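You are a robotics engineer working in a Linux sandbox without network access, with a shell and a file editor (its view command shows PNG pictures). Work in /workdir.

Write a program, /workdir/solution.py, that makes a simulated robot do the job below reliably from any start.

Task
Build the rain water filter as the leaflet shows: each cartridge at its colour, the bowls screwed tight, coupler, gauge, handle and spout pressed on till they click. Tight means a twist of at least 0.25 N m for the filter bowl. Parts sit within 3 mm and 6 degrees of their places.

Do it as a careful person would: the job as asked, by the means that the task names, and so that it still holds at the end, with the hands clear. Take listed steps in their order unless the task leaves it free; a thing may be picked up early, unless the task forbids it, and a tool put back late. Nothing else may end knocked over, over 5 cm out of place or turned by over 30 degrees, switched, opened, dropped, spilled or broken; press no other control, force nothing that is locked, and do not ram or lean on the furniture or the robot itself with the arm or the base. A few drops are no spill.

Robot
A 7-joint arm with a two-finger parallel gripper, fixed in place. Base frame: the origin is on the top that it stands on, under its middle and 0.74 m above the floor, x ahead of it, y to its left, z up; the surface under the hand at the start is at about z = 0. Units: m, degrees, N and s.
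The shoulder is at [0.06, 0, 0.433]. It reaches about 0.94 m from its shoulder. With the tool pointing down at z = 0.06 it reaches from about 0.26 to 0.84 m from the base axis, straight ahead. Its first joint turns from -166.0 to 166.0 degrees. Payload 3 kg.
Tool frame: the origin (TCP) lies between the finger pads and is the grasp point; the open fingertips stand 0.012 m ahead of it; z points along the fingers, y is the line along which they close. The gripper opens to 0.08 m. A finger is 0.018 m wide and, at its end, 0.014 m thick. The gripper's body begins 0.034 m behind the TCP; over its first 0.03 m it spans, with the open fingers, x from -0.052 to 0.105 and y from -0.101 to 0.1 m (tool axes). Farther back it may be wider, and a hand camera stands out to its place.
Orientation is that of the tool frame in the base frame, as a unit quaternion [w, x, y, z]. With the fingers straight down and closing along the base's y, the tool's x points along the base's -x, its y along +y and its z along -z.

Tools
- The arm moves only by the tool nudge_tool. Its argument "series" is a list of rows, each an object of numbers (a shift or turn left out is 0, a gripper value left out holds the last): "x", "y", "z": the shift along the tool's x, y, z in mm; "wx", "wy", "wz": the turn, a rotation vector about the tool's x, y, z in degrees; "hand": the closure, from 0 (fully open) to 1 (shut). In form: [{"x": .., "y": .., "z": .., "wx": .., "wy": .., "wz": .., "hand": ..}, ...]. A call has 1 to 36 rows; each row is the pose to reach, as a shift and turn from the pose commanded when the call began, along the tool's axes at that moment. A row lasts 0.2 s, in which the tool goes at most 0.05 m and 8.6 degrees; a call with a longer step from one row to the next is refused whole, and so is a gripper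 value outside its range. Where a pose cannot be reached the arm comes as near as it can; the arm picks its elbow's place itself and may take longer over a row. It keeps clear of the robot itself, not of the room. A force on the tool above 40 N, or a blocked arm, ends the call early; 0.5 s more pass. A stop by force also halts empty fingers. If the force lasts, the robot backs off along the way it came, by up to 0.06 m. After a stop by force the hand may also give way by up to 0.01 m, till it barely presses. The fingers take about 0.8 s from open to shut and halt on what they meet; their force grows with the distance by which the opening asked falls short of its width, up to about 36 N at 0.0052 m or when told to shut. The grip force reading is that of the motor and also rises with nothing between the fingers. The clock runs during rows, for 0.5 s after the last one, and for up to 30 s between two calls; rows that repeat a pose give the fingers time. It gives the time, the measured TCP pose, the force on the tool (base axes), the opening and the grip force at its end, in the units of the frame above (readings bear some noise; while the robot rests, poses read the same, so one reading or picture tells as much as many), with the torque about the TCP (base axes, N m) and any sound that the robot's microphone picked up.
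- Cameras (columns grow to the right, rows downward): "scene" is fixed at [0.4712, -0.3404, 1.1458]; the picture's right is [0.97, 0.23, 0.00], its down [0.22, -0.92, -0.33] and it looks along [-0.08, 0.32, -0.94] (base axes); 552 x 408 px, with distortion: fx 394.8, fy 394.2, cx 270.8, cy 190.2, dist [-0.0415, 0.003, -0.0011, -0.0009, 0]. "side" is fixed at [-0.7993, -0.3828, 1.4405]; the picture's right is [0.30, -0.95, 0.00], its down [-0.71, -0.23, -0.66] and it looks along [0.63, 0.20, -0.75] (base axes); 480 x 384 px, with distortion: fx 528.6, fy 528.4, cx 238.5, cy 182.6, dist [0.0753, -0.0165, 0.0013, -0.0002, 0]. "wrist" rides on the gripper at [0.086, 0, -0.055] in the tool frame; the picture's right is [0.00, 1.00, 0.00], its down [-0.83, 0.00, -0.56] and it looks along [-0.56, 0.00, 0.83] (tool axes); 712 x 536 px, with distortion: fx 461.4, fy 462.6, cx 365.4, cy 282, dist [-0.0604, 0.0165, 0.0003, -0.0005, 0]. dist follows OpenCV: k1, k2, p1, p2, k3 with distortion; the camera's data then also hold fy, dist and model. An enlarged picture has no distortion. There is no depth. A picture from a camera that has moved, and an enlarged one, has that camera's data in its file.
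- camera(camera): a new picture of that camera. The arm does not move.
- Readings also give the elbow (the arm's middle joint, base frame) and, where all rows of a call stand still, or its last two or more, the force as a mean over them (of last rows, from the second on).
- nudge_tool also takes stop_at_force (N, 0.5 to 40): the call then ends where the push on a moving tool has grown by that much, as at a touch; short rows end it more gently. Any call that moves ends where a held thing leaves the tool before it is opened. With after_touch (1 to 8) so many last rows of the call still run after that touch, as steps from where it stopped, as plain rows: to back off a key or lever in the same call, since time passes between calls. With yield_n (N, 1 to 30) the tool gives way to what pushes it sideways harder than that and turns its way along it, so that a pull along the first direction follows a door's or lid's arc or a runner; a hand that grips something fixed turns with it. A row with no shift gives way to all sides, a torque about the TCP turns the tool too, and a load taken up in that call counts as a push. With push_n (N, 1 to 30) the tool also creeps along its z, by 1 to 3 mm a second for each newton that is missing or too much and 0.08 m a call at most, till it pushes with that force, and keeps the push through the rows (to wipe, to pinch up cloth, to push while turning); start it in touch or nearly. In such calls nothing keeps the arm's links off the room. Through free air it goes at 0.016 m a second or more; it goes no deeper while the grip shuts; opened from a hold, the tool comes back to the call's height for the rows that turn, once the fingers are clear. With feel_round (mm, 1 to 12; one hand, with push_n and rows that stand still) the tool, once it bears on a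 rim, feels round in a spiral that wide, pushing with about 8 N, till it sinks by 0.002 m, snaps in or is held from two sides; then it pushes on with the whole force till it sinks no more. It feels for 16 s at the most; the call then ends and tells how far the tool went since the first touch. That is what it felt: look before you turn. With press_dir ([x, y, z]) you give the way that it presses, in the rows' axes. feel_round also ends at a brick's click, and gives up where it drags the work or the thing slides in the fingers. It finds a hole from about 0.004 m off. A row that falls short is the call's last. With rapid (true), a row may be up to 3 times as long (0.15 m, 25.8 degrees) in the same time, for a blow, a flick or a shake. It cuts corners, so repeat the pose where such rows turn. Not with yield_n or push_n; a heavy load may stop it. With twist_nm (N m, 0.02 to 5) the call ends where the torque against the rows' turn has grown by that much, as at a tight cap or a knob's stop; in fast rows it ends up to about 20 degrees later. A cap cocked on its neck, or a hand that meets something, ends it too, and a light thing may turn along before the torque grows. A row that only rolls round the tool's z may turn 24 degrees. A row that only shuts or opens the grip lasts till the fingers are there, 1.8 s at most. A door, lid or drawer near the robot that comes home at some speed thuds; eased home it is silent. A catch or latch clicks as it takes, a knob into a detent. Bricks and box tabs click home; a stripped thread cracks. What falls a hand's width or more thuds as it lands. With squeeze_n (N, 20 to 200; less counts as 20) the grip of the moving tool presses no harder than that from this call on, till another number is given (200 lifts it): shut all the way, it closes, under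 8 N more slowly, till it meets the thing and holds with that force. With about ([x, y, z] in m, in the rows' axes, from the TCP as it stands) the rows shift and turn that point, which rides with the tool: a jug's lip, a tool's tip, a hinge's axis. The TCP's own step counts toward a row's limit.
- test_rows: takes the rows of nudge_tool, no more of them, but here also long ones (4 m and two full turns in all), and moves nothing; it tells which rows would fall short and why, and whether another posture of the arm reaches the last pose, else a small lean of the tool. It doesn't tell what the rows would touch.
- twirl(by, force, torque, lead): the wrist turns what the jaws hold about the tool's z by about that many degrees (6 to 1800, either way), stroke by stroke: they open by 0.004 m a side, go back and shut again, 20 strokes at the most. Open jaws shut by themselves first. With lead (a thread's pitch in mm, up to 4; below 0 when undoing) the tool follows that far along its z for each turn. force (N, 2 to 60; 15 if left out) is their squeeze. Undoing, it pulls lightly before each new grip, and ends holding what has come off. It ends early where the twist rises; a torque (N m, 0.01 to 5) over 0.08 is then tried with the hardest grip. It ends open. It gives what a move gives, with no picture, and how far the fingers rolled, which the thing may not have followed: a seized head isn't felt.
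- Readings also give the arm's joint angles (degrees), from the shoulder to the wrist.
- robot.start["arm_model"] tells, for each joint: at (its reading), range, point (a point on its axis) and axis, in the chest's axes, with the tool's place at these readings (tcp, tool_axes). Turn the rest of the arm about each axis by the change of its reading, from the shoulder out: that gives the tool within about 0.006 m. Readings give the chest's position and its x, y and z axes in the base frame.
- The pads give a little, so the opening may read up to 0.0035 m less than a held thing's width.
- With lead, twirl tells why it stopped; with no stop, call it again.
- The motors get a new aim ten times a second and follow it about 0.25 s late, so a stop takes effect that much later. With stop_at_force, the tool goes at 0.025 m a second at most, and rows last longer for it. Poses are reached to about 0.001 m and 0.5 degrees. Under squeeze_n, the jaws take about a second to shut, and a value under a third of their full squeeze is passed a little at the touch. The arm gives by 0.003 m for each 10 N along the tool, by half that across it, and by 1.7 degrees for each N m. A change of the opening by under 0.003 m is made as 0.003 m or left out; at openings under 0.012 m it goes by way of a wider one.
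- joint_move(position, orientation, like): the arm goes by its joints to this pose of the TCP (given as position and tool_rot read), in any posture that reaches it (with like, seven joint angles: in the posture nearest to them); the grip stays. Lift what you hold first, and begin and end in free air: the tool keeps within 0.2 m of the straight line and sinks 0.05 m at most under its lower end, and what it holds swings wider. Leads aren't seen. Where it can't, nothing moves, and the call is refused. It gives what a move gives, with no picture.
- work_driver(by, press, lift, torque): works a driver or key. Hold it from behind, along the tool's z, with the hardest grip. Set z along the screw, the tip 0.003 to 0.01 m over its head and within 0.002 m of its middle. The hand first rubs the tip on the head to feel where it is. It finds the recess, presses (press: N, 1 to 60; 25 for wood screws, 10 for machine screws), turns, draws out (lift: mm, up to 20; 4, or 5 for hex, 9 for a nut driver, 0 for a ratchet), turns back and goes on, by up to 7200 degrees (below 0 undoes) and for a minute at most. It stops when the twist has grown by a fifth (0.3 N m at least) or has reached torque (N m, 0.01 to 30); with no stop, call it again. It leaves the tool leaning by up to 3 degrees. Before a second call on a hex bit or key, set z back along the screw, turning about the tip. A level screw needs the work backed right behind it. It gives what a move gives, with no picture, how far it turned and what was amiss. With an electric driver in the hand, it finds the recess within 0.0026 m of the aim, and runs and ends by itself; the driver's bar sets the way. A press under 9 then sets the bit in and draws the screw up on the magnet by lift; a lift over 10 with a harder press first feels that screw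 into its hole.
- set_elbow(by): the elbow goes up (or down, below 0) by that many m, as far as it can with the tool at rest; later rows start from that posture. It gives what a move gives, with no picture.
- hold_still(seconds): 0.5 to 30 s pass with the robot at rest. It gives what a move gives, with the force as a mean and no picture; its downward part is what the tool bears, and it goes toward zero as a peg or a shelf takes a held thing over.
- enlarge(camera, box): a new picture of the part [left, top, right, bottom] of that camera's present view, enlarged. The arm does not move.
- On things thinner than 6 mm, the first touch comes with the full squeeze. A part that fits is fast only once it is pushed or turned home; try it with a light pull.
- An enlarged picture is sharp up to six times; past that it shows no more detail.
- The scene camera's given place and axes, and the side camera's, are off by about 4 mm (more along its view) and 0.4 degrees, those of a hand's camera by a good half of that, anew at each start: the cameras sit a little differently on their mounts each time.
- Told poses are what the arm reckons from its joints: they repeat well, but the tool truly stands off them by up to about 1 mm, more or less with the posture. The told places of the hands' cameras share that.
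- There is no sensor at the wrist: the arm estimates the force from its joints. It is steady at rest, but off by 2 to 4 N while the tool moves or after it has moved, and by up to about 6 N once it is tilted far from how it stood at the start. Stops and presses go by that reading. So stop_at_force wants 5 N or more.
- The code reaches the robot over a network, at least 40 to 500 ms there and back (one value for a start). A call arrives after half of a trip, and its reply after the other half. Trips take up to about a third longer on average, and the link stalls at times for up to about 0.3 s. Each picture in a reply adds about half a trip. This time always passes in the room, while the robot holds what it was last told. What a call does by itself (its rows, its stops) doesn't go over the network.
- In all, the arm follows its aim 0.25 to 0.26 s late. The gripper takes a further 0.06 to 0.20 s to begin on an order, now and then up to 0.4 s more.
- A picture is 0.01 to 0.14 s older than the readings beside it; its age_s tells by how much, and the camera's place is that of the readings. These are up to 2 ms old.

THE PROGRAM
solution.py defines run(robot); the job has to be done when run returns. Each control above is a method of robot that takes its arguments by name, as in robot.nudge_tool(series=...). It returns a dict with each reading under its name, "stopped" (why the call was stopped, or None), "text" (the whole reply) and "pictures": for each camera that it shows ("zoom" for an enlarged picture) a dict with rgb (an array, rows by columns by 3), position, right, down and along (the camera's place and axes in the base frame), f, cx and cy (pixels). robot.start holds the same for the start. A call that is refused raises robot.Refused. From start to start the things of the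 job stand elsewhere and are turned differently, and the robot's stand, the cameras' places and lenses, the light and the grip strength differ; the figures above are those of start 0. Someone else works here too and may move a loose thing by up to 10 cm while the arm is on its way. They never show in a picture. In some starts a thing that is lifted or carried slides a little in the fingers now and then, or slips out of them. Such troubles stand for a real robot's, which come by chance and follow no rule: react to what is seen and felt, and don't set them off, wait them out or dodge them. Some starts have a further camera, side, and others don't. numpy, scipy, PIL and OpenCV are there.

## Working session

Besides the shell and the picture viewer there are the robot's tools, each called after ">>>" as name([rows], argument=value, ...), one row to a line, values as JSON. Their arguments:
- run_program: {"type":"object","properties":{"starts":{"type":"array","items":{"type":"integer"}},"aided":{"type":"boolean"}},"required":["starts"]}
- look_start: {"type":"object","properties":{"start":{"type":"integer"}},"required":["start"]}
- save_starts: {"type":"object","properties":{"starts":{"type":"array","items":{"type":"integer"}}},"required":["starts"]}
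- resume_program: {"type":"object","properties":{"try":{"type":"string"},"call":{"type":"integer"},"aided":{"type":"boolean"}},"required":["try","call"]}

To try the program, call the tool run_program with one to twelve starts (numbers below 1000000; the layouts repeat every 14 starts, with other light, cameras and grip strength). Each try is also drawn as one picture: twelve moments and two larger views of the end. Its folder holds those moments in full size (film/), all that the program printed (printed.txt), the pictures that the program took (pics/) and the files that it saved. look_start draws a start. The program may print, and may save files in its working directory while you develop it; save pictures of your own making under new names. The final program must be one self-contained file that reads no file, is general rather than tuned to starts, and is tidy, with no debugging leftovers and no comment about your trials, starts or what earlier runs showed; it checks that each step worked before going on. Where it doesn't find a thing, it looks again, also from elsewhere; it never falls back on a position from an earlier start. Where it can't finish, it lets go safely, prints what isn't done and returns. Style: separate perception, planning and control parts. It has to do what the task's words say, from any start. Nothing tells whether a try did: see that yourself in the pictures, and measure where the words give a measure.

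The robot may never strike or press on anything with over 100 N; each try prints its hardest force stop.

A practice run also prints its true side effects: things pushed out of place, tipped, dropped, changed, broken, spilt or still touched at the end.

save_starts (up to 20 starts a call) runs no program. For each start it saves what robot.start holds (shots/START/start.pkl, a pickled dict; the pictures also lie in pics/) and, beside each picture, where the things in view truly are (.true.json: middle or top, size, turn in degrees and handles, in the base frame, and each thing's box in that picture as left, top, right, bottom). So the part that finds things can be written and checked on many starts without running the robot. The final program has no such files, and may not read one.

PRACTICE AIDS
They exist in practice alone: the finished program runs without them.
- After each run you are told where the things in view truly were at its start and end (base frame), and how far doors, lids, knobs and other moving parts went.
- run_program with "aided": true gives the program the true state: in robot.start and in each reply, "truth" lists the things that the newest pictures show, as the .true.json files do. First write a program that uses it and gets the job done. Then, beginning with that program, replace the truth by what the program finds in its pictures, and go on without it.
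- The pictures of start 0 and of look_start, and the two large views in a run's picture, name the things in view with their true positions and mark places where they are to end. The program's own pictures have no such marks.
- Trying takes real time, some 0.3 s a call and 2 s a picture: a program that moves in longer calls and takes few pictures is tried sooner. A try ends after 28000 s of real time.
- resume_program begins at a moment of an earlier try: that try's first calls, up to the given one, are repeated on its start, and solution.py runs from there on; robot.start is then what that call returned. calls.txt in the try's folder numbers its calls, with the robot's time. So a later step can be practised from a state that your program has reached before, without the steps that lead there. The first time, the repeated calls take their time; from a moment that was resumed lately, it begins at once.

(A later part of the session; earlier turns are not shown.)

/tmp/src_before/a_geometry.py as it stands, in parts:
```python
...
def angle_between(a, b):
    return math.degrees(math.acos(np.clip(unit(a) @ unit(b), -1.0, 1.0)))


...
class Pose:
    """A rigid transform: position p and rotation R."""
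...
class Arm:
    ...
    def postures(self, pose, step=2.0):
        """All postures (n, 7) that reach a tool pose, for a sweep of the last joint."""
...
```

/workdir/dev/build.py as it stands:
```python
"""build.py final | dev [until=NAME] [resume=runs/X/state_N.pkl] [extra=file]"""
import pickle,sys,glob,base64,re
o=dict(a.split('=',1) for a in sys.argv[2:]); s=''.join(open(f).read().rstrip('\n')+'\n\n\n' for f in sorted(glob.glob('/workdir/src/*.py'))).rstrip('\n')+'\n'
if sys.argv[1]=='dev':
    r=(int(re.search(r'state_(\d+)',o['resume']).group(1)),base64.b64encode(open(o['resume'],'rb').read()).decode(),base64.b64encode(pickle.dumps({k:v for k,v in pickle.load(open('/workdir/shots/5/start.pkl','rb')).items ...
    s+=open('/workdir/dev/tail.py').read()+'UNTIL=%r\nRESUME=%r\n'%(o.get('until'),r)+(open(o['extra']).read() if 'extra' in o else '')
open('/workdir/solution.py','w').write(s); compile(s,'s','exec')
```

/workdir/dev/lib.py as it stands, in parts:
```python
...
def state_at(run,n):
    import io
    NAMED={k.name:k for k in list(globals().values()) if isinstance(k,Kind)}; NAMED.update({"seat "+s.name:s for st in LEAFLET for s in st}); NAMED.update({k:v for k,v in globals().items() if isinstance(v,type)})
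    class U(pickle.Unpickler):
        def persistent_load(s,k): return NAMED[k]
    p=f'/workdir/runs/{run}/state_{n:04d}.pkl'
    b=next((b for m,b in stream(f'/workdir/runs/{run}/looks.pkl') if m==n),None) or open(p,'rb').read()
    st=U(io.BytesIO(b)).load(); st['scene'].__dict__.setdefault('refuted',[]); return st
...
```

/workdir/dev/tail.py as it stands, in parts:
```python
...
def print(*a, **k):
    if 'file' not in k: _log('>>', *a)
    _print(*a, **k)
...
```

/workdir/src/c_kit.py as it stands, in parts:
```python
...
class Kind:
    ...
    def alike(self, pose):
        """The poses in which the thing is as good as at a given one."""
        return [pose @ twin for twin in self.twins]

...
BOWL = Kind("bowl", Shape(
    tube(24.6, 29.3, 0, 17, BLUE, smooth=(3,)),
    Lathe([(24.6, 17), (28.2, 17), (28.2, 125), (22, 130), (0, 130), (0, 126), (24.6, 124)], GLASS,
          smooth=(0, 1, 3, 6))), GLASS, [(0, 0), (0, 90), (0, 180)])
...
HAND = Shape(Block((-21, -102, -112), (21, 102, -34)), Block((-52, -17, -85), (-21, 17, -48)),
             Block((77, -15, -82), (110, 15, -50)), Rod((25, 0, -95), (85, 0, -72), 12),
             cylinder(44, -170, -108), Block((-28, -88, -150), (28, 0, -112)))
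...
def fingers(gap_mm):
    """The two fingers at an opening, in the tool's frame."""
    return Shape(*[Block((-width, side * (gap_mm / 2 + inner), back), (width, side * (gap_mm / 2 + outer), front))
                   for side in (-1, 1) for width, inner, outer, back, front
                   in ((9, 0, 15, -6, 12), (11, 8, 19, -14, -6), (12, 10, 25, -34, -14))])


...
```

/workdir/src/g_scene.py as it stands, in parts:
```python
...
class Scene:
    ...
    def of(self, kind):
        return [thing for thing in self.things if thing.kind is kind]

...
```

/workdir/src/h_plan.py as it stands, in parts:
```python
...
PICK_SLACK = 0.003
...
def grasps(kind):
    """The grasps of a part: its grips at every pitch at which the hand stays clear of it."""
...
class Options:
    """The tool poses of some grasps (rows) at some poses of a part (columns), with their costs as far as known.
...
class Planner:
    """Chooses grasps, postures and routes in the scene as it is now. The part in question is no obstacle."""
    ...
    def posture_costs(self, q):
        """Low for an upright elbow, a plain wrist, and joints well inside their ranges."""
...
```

View /tmp/m.png

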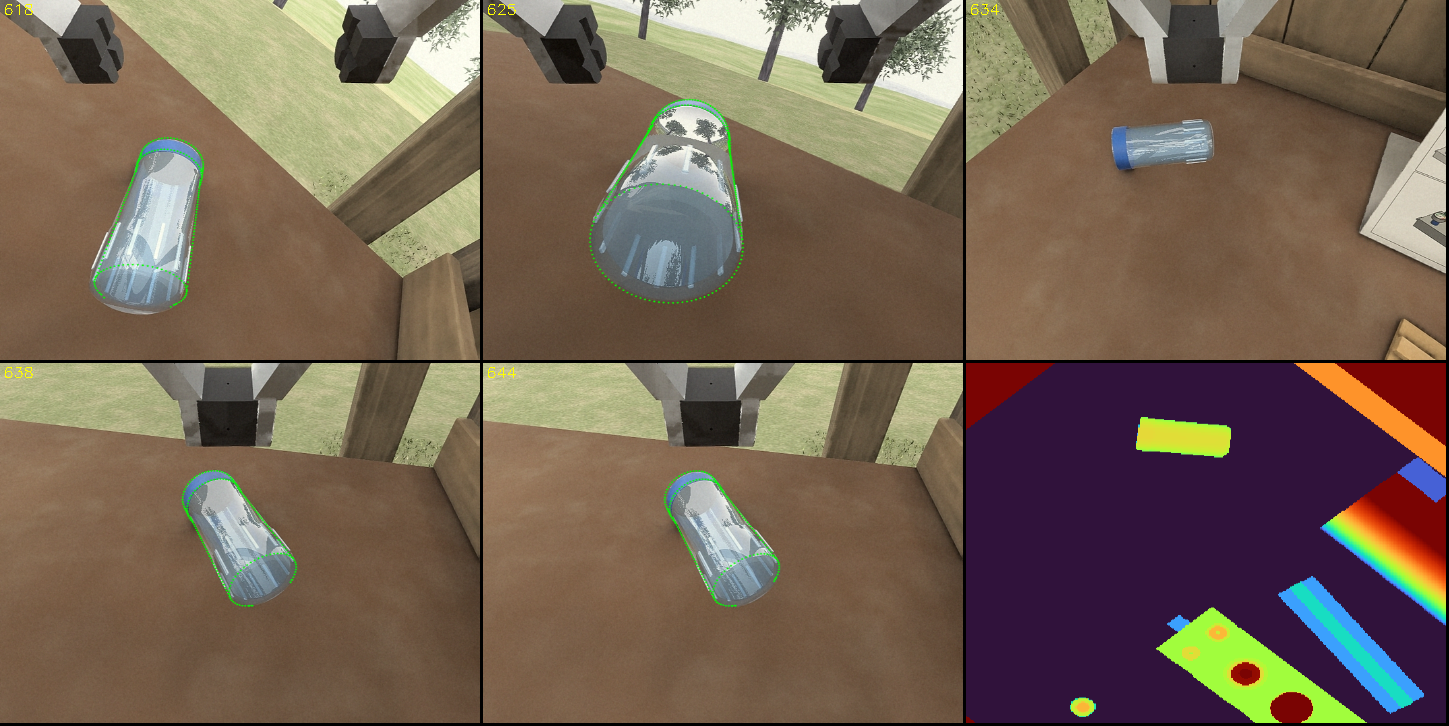

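```bash
cd /workdir && sed -n '/^class Arm/,$p' src/a_geometry.py src/b_solids.py | sed -n 1,100p; cat > /tmp/a.py <<'E'
exec(open('/workdir/dev/lib.py').read())
run='042_start98'; st=state_at(run,638); S=st['scene']; arm=st['arm']; b=[t for t in S.of(BOWL) if not t.fixed][0]
P=Planner(arm,S,b); G=grasps(BOWL); O=Options(P,G,BOWL.alike(b.pose),slack=PICK_SLACK)
ok=np.argwhere(np.isfinite(O.costs)); print(len(ok))
w=np.linalg.norm(O.p-O.R[...,2]*arm.FLANGE.p[2]-arm.shoulder,axis=-1)
for i in np.argsort(np.where((O.R[...,2,2]<0.1)&(np.abs(O.R[...,2,1])<.8),w,9).ravel())[:40:3]:
    g,p=np.unravel_index(i,w.shape); T=Pose(O.p[g,p],O.R[g,p]); q=arm.postures(T,4.0)
    print('%.3f'%w[g,p],'pitch',round(G[g].pitch),'roll %.2f'%T.R[2,1],'tilt %.0f'%angle_between(T.axis,-Z),O.costs[g,p].round(1),len(q),len(q) and P.posture_costs(q).min().round(1),(T(fingers(72).corners)[:,2].min()*1000).round(1),(T(HAND.corners)[:,2].min()*1000).round(1))
E
python /tmp/a.py
```

```text
class Arm:
    """Forward and inverse kinematics, in the joint angles that the readings give."""

    LINKS = [(0.0, 0.0, 0), (0.0, 0.0, -90), (0.0, 0.316, 90), (0.0825, 0.0, 90),
             (-0.0825, 0.384, -90), (0.0, 0.0, 90), (0.088, 0.0, 90)]
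    SIGN = np.array([1, 1, 1, -1, 1, -1, 1])
    ZERO = np.array([0, 0, 0, 0, 0, 180, 0])
    FLANGE = Pose((0.0, 0.0, 0.207), np.diag([-1.0, -1.0, 1.0]))

    def __init__(self, start):
        model = start["arm_model"]
        self.shoulder = np.round(np.add(start["chest position"], model["point"][0]), 3)
        self.low, self.high = np.array(model["range"], float).T

    def _link_turn(self, index, radians):
        twist = math.radians(self.LINKS[index][2])
        ct, st = round(math.cos(twist)), round(math.sin(twist))
        c, s = np.cos(radians), np.sin(radians)
        rows = [c, -s, 0 * c, s * ct, c * ct, 0 * c - st, s * st, c * st, 0 * c + ct]
        return np.stack(rows, -1).reshape(np.shape(radians) + (3, 3))

    def frames(self, q):
        """Origins (n, 8, 3) and rotations (n, 8, 3, 3) of the seven links and the tool."""
        angles = np.radians(np.atleast_2d(q) * self.SIGN + self.ZERO)
        p = np.tile(self.shoulder, (len(angles), 1))
        R = np.tile(np.eye(3), (len(angles), 1, 1))
        origins, rotations = [], []
        for index, (across, along, _) in enumerate(self.LINKS):
            p = p + R[:, :, 0] * across
            R = R @ self._link_turn(index, angles[:, index])
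            p = p + R[:, :, 2] * along
            origins.append(p)
            rotations.append(R)
        origins.append(p + R @ self.FLANGE.p)
        rotations.append(R @ self.FLANGE.R)
        return np.stack(origins, 1), np.stack(rotations, 1)

    def tool(self, q):
        origins, rotations = self.frames(q)
        return Pose(origins[0, -1], rotations[0, -1])

    def margin(self, q):
        """Degrees to the nearest joint limit."""
        return np.minimum(q - self.low, self.high - q).min(axis=-1)

    def postures(self, pose, step=2.0):
        """All postures (n, 7) that reach a tool pose, for a sweep of the last joint."""
        flange = pose @ self.FLANGE.inverse()
        q7 = np.tile(np.radians(np.arange(self.low[6], self.high[6], step)), 4)
        branch6 = np.repeat([1.0, -1.0, 1.0, -1.0], len(q7) // 4)
        branch2 = np.repeat([1.0, 1.0, -1.0, -1.0], len(q7) // 4)
        R6 = flange.R @ np.swapaxes(self._link_turn(6, q7), 1, 2)
        back = self.shoulder - (flange.p - R6[:, :, 0] * self.LINKS[6][0])
        upper, fore, offset = self.LINKS[2][1], self.LINKS[4][1], self.LINKS[3][0]
        a, b = math.hypot(upper, offset), math.hypot(fore, offset)
        with np.errstate(invalid="ignore"):
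            bend = np.arccos(((back ** 2).sum(1) - a * a - b * b) / (2 * a * b))
            q4 = -bend - math.atan2(offset, upper) - math.atan2(offset, fore)
            side = offset - offset * np.cos(q4) - upper * np.sin(q4)
            down = offset * np.sin(q4) - upper * np.cos(q4) - fore
            back6 = np.einsum("nij,ni->nj", R6, back)
            q6 = (np.arctan2(back6[:, 0], back6[:, 1])
                  + branch6 * np.arccos(down / np.hypot(back6[:, 0], back6[:, 1])))
        R5 = R6 @ np.swapaxes(self._link_turn(5, q6), 1, 2)
        back5 = np.einsum("nij,ni->nj", R5, back)
        q5 = np.arctan2(-back5[:, 1] / side, back5[:, 0] / side)
        R3 = R5 @ np.swapaxes(self._link_turn(3, q4) @ self._link_turn(4, q5), 1, 2)
        q2 = branch2 * np.arccos(np.clip(R3[:, 2, 2], -1, 1))
        q1 = np.arctan2(branch2 * R3[:, 1, 2], branch2 * R3[:, 0, 2])
        q3 = np.arctan2(branch2 * R3[:, 2, 1], -branch2 * R3[:, 2, 0])
        q = (np.degrees(np.column_stack([q1, q2, q3, q4, q5, q6, q7])) - self.ZERO) * self.SIGN
        q[:, :6] = wrap(q[:, :6])
        q = q[np.isfinite(q).all(1)]
        return q[self.margin(q) > 0]

    def jacobians(self, origins, rotations, lever=1.0):
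        """How each joint (n, 7) shifts and turns the tool, the turn counted at the end of a lever."""
        axes = rotations[:, :7, :, 2] * self.SIGN[:, None]
        return np.dstack([np.cross(axes, origins[:, -1:] - origins[:, :7]), lever * axes])

    def numbness(self, q):
        """How many newtons at the tool a newton metre in the joints can pass for."""
        return np.linalg.norm(np.linalg.pinv(self.jacobians(*self.frames(q)))[:, :3], axis=2).max(1)

    def follow(self, q, pose):
        """The postures that the least joint motion brings from q (n, 7) to a pose near by, and which get there."""
        for _ in range(8):
            origins, rotations = self.frames(q)
            p, R = origins[:, -1], rotations[:, -1]
            twist = np.cross(R, pose.R[None], axis=1).sum(2) / 2
            error = np.hstack([pose.p - p, 0.3 * twist])
            there = np.linalg.norm(error, axis=1) < 5e-4
            if there.all():
                break
            jacobian = self.jacobians(origins, rotations, 0.3)
            normal = jacobian.transpose(0, 2, 1) @ jacobian + 1e-5 * np.eye(6)
            change = (jacobian @ np.linalg.solve(normal, error[..., None]))[..., 0]
            q = q + np.degrees(change) / np.maximum(np.abs(change).max(1, keepdims=True) / 0.2, 1.0)
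        return q, there

4
0.745 pitch 75 roll -0.71 tilt 47 inf 11 2.1 -17.8 -34.1
0.749 pitch 75 roll 0.71 tilt 47 inf 0 0 -20.5 -25.8
0.752 pitch 75 roll 0.71 tilt 47 inf 0 0 -22.5 -27.8
0.753 pitch 60 roll 0.71 tilt 53 inf 0 0 -22.1 -37.5
0.756 pitch 60 roll -0.71 tilt 53 inf 0 0 -23.9 -60.2
0.758 pitch 60 roll -0.71 tilt 53 inf 0 0 -25.7 -62.1
0.760 pitch 75 roll -0.71 tilt 47 inf 0 0 -17.4 -33.8
0.762 pitch 90 roll -0.71 tilt 45 inf 0 0 -18.4 -15.7
0.765 pitch 90 roll -0.71 tilt 45 inf 0 0 -20.6 -17.8
0.767 pitch 90 roll 0.71 tilt 45 inf 0 0 -22.7 -19.5
0.774 pitch 75 roll 0.50 tilt 33 inf 0 0 -5.9 2.7
0.775 pitch 45 roll -0.71 tilt 60 inf 0 0 -23.1 -78.9
0.777 pitch 90 roll -0.71 tilt 45 inf 0 0 -15.3 -12.5
0.777 pitch 75 roll 0.50 tilt 33 inf 0 0 -9.3 -0.6
```

```bash
cd /workdir && ls src dev runs | head -120 && wc -l src/*
```

```text
dev:
build.py
bundle.py
calls.py
drops.py
ed.py
exp_head.py
exp_lib.py
explore_lib.py
fk_test.py
heldset.py
kin0.py
lib.py
lint.py
lm.py
mk.sh
mont.py
ortho.py
scene0.pkl
scene1.pkl
scene10.pkl
scene11.pkl
scene12.pkl
scene2.pkl
scene3.pkl
scene4.pkl
scene5.pkl
scene6.pkl
scene7.pkl
scene8.pkl
scene9.pkl
spy.py
stops.py
t1.py
t2.py
t3.py
t4.py
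t5.py
t6.py
t7.py
t8.py
tail.py

runs:
002_start6
003_start4
004_start4
005_start4
006_start4
007_start4
008_start4
009_start4
010_start4
011_start4
012_start4
013_start4
014_start4
015_start4
016_start4
017_start14
017_start15
017_start16
017_start17
018_start14
019_start15
020_start14
020_start16
020_start17
020_start18
020_start19
020_start20
020_start21
020_start22
020_start23
020_start24
020_start25
020_start26
021_start16
022_start16
023_start10
024_start10
025_start5
026_start5
027_start5
028_start5
029_start5
030_start27
030_start28
030_start30
031_start30
032_start30
033_start28
034_start28
035_start31
036_start42
036_start43
036_start44
036_start45
036_start46
036_start48
036_start49
036_start50
036_start51
036_start52
036_start53
036_start54
037_start42
037_start44
037_start45
037_start48
037_start53
037_start54
038_start59
038_start60
038_start63
038_start65
038_start68
038_start69
039_start70
039_start71
   228 src/a_geometry.py
   224 src/b_solids.py
   224 src/c_kit.py
   115 src/d_view.py
   137 src/e_fit.py
   187 src/f_find.py
   342 src/g_scene.py
   610 src/h_plan.py
   149 src/i_hand.py
   393 src/j_work.py
   393 src/k_job.py
  3002 total
```

```bash
cd /workdir && python dev/build.py final && python dev/lint.py; cat src/k_job.py
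```

```text
once: ['__call__', '__matmul__']
3008 lines; >120: 0 >130: 0 max 120
[]
class Job(Worker):
    """Surveys the table, and builds the parts in as the leaflet orders."""

    TRIES = 12  # setbacks that one seat may have

    def __init__(self, robot):
        super().__init__(robot)
        self.labels = {}  # the shade of the colour label at each cartridge's seat
        self.begun, self.built = {}, {}  # the parts that are in their seats, and those that are known to be home
        self.felt = set()  # the seats at which the part was felt or heard to go home
        self.setbacks = collections.Counter()

    def rise(self, angle, radius=0.5, height=0.78):
        """Takes the camera high over the table at a bearing, where it looks straight down."""
        out = heading(angle)
        eye = self.arm.shoulder * (1, 1, 0) + radius * out + height * Z
        camera = Pose(eye, np.column_stack([np.cross(out, Z), -out, -Z]))
        posture, cost = self.planner().best_posture([camera @ CAMERA.inverse()])
        if cost >= 2.0:
            raise Setback("the arm cannot get up there")
        self.go(posture)

    def sweep(self, bearings=(-105, -70, -35, 0, 35, 70, 105), **circuit):
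        """Views from high up, all round the robot's front."""
        views = []
        for angle in sorted(bearings, reverse=self.hand.q[0] > 0):
            with contextlib.suppress(Setback):
                self.rise(angle, **circuit)
                views.append(self.look())
        return views

    def views_of(self, points, distance):
        """Views of some points, each from another side."""
        views = []
        for point in points:
            view = self.look_at(point, distance, [view.pose for view in views])
            views += [view] if view else []
        return views

    def survey(self):
        self.hand.call("nudge_tool", series=self.hand.rows(self.hand.way([self.hand.tool.shifted(0.12 * Z)], 0.03)))
        views = self.sweep()
        self.cast = colour_cast(views)
        for view in views:
            view.adjust(self.mount, self.cast)
        if not self.scene.find_furniture(views):
            views += self.sweep((-120, -85, -50, -15, 15, 50, 85, 120), radius=0.42, height=0.7)
            if not self.scene.find_furniture(views):
                raise Setback("the manifold, the rack, the block of fittings or the leaflet is not to be seen")
        near = self.views_of([self.scene.manifold.pose((x, 0, DECK)) for x in (0.1, -0.1, 0.05, -0.05, 0.0)], 0.3)
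        near += self.views_of([self.scene.of(HOLDER)[0].centre] * 2, 0.33)
        self.mount = self.scene.calibrate(near, views)
        self.labels = dict(zip(CARTRIDGE_SEATS, self.scene.label_shades(near)))
        self.scene.find_parts(views + near)
        self.search()

    def confirm(self):
        """Looks from near by at the parts that far views have left in doubt, and drops those that are not there."""
        for part in [thing for thing in self.scene.things if thing.doubtful]:
            view = self.look_at(part.centre, 0.27, part.seen_from[-3:]) if part.doubtful else None
            part.seen_from += [view.pose] if view else []
            for thing in [thing for thing in self.scene.things if view and thing.doubtful]:
                if thing is part or (self.scene.in_sight(view.pose, thing) and view.pixel_size(thing.centre) < 0.0008):
                    self.scene.confirm(view, thing)

    def search_about(self, place, distances):
        views = []
        for distance in distances:
            view = self.look_at(place, distance, [view.pose for view in views]) if self.scene.missing() else None
            if view:
                views.append(view)
                self.scene.refresh(views)
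        self.confirm()

    def search(self):
        """Looks for the parts that are missing: about where they were lost, then from high up, then place by place."""
        if self.surprised:
            self.surprised = False
            self.scene.refresh(self.sweep())
        if self.held and self.scene.missing():
            self.set_aside()
        self.confirm()
        while self.scene.lost_at:
            self.search_about(self.scene.lost_at.pop(), (0.36, 0.42))
        if self.scene.missing():
            self.scene.refresh(self.sweep())
            self.confirm()
        places = np.array([self.arm.shoulder * (1, 1, 0) + radius * heading(angle)
                           for radius, step in ((0.25, 45), (0.5, 30), (0.75, 22)) for angle in range(-135, 136, step)])
        for place in places[self.scene.on_table(places, 0.0)]:
            self.search_about(place, (0.42,))
        if self.scene.missing():
            self.scene.refuted.clear()

    def place_of(self, seat):
        place = self.scene.manifold.pose @ seat.pose
        return swivelled(SPOUT, place) if seat.kind is SPOUT else place

    def goal_of(self, seat):
        """The pose in which a part is let go at its seat."""
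        return self.place_of(seat).shifted(Z * seat.proud)

    def locator(self, seat, pose):
        """What tells from views where a pose at a seat lies."""
        under = self.built[CARTRIDGE_SEATS[PLUG_SEATS.index(seat)]] if seat.kind is PLUG else self.scene.manifold
        return lambda views: self.scene.correction(views, under, pose.p, self.held) @ pose

    def part_for(self, seat):
        """The loose part for a seat: the cartridge of its colour, or else the one that is nearest."""
        if seat.kind in self.scene.missing() or self.surprised:
            self.search()
        elif not self.held:
            self.confirm()
        loose = [thing for thing in self.scene.of(seat.kind) if not thing.fixed]
        if not loose or (seat.kind is CARTRIDGE and CARTRIDGE in self.scene.missing()):
            raise Setback("it is not to be found")
        if seat.kind is CARTRIDGE:
            seats = sorted((other for other in self.labels if other not in self.built), key=self.labels.get)
            return sorted(loose, key=lambda thing: thing.shade)[seats.index(seat)]
        if self.held in loose:
            return self.held
        loose.sort(key=lambda thing: np.linalg.norm(thing.centre - self.place_of(seat).p))
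        return loose[0 if loose[0] in self.lying_on(seat) else self.setbacks[seat] // 3 % len(loose)]

    def lying_on(self, seat):
        """The loose parts that take up the room which a part needs on its way into a seat."""
        place = self.place_of(seat)
        points = np.concatenate([place(seat.kind.shape.points(0.003)) + Z * lift for lift in steps(0, 0.03, 0.005)])
        return [part for part in self.scene.loose_near(place.p, 0.03) if part is not self.held
                and part.kind.shape.distance(part.pose.inverse()(points)).min() < 0]

    def set_aside(self):
        """Puts the held part on the table; after many setbacks with it, by touch alone."""
        station = self.planner().put_down(self.grasp)
        if station is None:
            raise Setback("there is no way to put it down")
        if self.strikes > 3:
            self.go(station.posture)
            self.lay_down()
        else:
            self.put_down(station)

    def draw_out(self, part, seat):
        """Draws a small part that the hand cannot get at into the open; tells whether there was a way to."""
        for rake in [rake for rake in self.scene.of(COUPLER) if not rake.fixed and part.kind in (PLUG, STRAINER)]:
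            transfer = self.planner(part).raking(self.goal_of(seat), rake)
            if transfer:
                self.pick(rake, transfer.pick)
                self.rake(part, transfer.place)
                self.set_aside()
                return True
        return False

    def move_away(self, part, point, limit):
        """Moves a loose part away from a point, if that costs less than a limit; tells whether it has."""
        transfer = self.planner(part).out_of_the_way(point, limit)
        if transfer:
            self.pick(part, transfer.pick)
            self.put_down(transfer.place)
        return transfer is not None

    def push_out(self, part, seat=None):
        """Pushes a part that the hand cannot take into the open; tells whether there was a way to."""
        station = self.planner(part).pushing(seat and self.goal_of(seat))
        if station:
            self.push(part, station)
        return station is not None

    def make_room(self, part, seat):
        """Moves away one of the loose parts that keep the hand from another; tells whether there was one."""
        def free_without(others):
            planner = Planner(self.arm, self.scene, part, self.shunned, others)
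            return planner.next_transfer(self.goal_of(seat))[0] or planner.pushing(self.goal_of(seat))

        near = [other for other in self.scene.loose_near(part.centre, 0.14) if other is not part]
        if not (near and free_without(near)):
            return False
        for other in sorted(near, key=lambda other: -np.linalg.norm((other.centre - part.centre)[:2])):
            fewer = [one for one in near if one is not other]
            near = fewer if fewer and free_without(fewer) else near
        return any(self.move_away(other, part.centre, 10.0) for other in near)

    def hemmed_in(self):
        """The small parts that would be hard to get at when their turn comes, each with a seat; outer ones first."""
        found = []
        for seat, before in ((PLUG_SEATS[1], CARTRIDGE_SEATS), (STRAINER_SEAT, BOWL_SEATS)):
            later = self.scene.with_things([Thing(other.kind, self.place_of(other), True) for other in before])
            found += [(part, seat) for part in self.scene.of(seat.kind)
                      if Planner(self.arm, later, part).next_transfer(self.goal_of(seat))[1] > 5.0]
        return sorted(found, key=lambda pair: -np.linalg.norm((pair[0].centre - self.arm.shoulder)[:2]))

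    def clear_pockets(self):
        """Moves the parts that are hemmed in to the open table, while the manifold is still bare."""
        moved = []
        for _ in range(8):
            if self.held:
                self.set_aside()
            self.search()
            found = [(part, seat) for part, seat in self.hemmed_in() if part not in moved]
            part = next((part for part, _ in found if self.move_away(part, part.centre, 6.0)), None)
            moved.append(part)
            if part is None and not any(self.draw_out(*pair) for pair in found):
                break

    def give_up_on(self, part, seat):
        """Doubts what is known of a part that the hand cannot get at and of its neighbours, or has them sought anew."""
        anew = self.setbacks[seat] % 3 == 1
        self.scene.refuted += [part] * anew
        for other in self.scene.loose_near(part.centre, 0.08):
            other.doubtful = True
            if anew:
                self.scene.lose(other, other.centre)
        del self.shunned[:len(self.shunned) // 2 + 1]
        raise Setback(f"the hand cannot get at the {part.kind.name}")

    def bring(self, seat):
        """Gets the part for a seat into the fingers, by way of the table if need be; returns the seat's station."""
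        goal = self.goal_of(seat)
        for _ in range(6):
            part = self.part_for(seat)
            in_the_way = [other for other in self.lying_on(seat) if other is not part]
            if self.held:
                fit = self.held is part and self.grasp.inserts and not in_the_way
                station = fit and self.planner().reach([self.grasp], part.kind.alike(goal))
                if station and station.cost < 7 and self.strikes % 4 < 3:
                    return station
                self.set_aside()
            elif in_the_way:
                if not (self.move_away(in_the_way[0], goal.p, 14.0) or self.push_out(in_the_way[0])):
                    self.give_up_on(in_the_way[0], seat)
            elif transfer := self.planner(part).next_transfer(goal)[0]:
                self.pick(part, transfer.pick)
                if np.linalg.norm(transfer.place.pose.p - goal.p) < 1e-6:
                    return transfer.place
                self.put_down(transfer.place)
            elif not (self.push_out(part, seat) or self.make_room(part, seat) or self.draw_out(part, seat)
                      or self.push_out(part)):
                self.give_up_on(part, seat)
        raise Setback("it does not come upright")

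    def is_home(self, seat):
        """Whether the part in a seat was felt or heard to go home and is seen there; it is lost if it is not seen."""
        def height(pose):
            return (pose(seat.kind.shape.centre) - place(seat.kind.shape.centre))[2]

        part, place, views, poses = self.begun[seat], self.place_of(seat), [], []
        for attempt in range(3):
            elsewhere = attempt or seat.clicks
            views.append(elsewhere and self.look_at(part.centre, 0.24, [view.pose for view in views]) or self.look())
            poses += filter(None, [self.scene.seating(views[-1], part, place, seat.depth)])
            if poses and (min(map(height, poses)) < seat.seen_within or seat not in self.felt):
                break
        if not poses:
            self.scene.lose(part, part.centre)
            raise Setback("it is not at its seat")
        pose = min(poses, key=height)
        part.pose = pose if seat.kind is SEAL else place.shifted(Z * max(height(pose), 0.0))
        return seat in self.felt and height(pose) < seat.seen_within

    def set_in(self, seat):
        """Brings a part to its seat; tells whether that has made it fast, as far as the hand can feel or hear."""
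        station = self.bring(seat)
        part, locate = self.held, self.locator(seat, self.goal_of(seat))
        try:
            if seat.kind is SEAL:
                self.hang_seal(station, locate)
                return False
            return self.insert(seat, station, locate) and seat.kind is not BOWL
        finally:
            if self.held is None and part in self.scene.things:
                part.pose, part.fixed, self.begun[seat] = self.goal_of(seat), True, part

    def make_fast(self, seat):
        """Presses or screws home the part that sits in a seat; tells whether the hand felt or heard it get there."""
        part, place = self.begun[seat], self.place_of(seat)
        planner = self.planner(part)
        if seat.kind is SEAL:
            station = planner.pressing(place)
        elif seat.kind is BOWL:
            station = planner.screwing(place)
        else:
            station = planner.reach([grasp for grasp in grasps(part.kind) if grasp.inserts], part.kind.alike(part.pose))
        if station is None:
            raise Setback("the hand cannot get at it in its seat")
        locate = self.locator(seat, station.pose)
        self.shunned.append(station.posture)
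        if seat.kind is SEAL:
            return self.press_seal(seat, station, locate)
        return self.screw(station, locate) if seat.kind is BOWL else self.press_again(seat, part, station, locate)

    def note_seated(self):
        """Counts the loose parts that have come to sit in a seat of theirs as set in."""
        for seat, part in itertools.product(self.open_step(), self.scene.things):
            if part.kind is seat.kind and not part.fixed and part is not self.held and seat not in self.begun:
                place = self.place_of(seat)
                pose = part.kind.nearest(part.pose, place)
                off = pose.p - place.p
                centred = np.linalg.norm(off[:2]) < (0.01 if part.kind is BOWL else 0.005)
                if centred and abs(off[2]) < seat.depth + 0.02 and pose.axis[2] > 0.98:
                    part.pose, part.fixed, self.begun[seat] = pose, True, part

    def build(self, seat):
        """Builds a part in at a seat. One that will not go home is taken out and set in anew."""
        if self.begun.get(seat) not in self.scene.things:
            self.begun.pop(seat, None)
            self.felt.discard(seat)
        if seat not in self.begun and (seat.kind in self.scene.missing() or self.surprised):
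            self.search()
        self.note_seated()
        if seat in self.begun and self.setbacks[seat] % 3 == 2 and (seat not in self.felt or seat.kind is SEAL):
            self.felt.discard(seat)
            self.begun.pop(seat).fixed = False
        if seat not in self.begun and self.set_in(seat):
            self.felt.add(seat)
        if not self.is_home(seat):
            if self.held:
                self.set_aside()
            if self.make_fast(seat):
                self.felt.add(seat)
            if not self.is_home(seat):
                raise Setback("it is not yet home")
        self.built[seat] = self.begun.pop(seat)
        self.built[seat].pose = self.place_of(seat)

    def open_seats(self):
        return [seat for step in LEAFLET for seat in step if seat not in self.built]

    def open_step(self):
        """The seats that are still open in the leaflet's first step that has any."""
        step = next(step for step in LEAFLET if any(seat not in self.built for seat in step))
        return [seat for seat in step if seat not in self.built]

    def next_seat(self):
        """The seat to do now: of the bosses, those near the robot first. One with many setbacks has to wait."""
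        seats = self.open_step()
        if seats[0].kind in (SEAL, CARTRIDGE, PLUG, BOWL):
            seats.sort(key=lambda seat: np.linalg.norm((self.place_of(seat).p - self.arm.shoulder)[:2]))
        return min(seats, key=lambda seat: self.setbacks[seat] // 5)

    def attempt(self, name, action, *arguments):
        """Tries a step; after a setback the hand is back in free air."""
        try:
            action(*arguments)
            return True
        except Setback as setback:
            print(f"{name}: {setback}")
            self.strikes += 1
            with contextlib.suppress(Setback):
                self.retreat()
                self.check_hold()
            return False

    def build_all(self):
        """Builds till no seat is open or one has had too many setbacks; tells whether all are done."""
        while self.open_seats():
            seat = self.next_seat()
            if self.attempt(seat.name, self.build, seat):
                self.shunned.clear()
            else:
                self.setbacks[seat] += 1
                if self.setbacks[seat] >= self.TRIES:
                    return False
        return True

    def work(self):
        """Surveys and builds. In the end the fittings, which later steps may have knocked, are checked once more."""
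        if not self.labels:
            if not any(self.attempt("survey", self.survey) for _ in range(3)):
                return
            any(self.attempt("clearing", self.clear_pockets) for _ in range(4))
        if self.build_all():
            self.begun = {seat: self.built.pop(seat) for seat in list(self.built) if seat.clicks}
            self.build_all()

    def finish(self):
        """Puts down what is still held, leaves the hand clear, and tells what is not done."""
        for _ in range(3):
            if self.held:
                self.attempt("putting down", self.set_aside)
        if self.held:
            self.attempt("letting go", self.lay_down)
        self.attempt("withdrawing", self.retreat)
        self.attempt("withdrawing", self.rise, 0.0)
        undone = [seat.name for seat in self.open_seats()]
        print("Not done: " + ", ".join(undone) if undone else "The filter is built.")


def run(robot):
    job = Job(robot)
    try:
        job.work()
    finally:
        job.finish()
```

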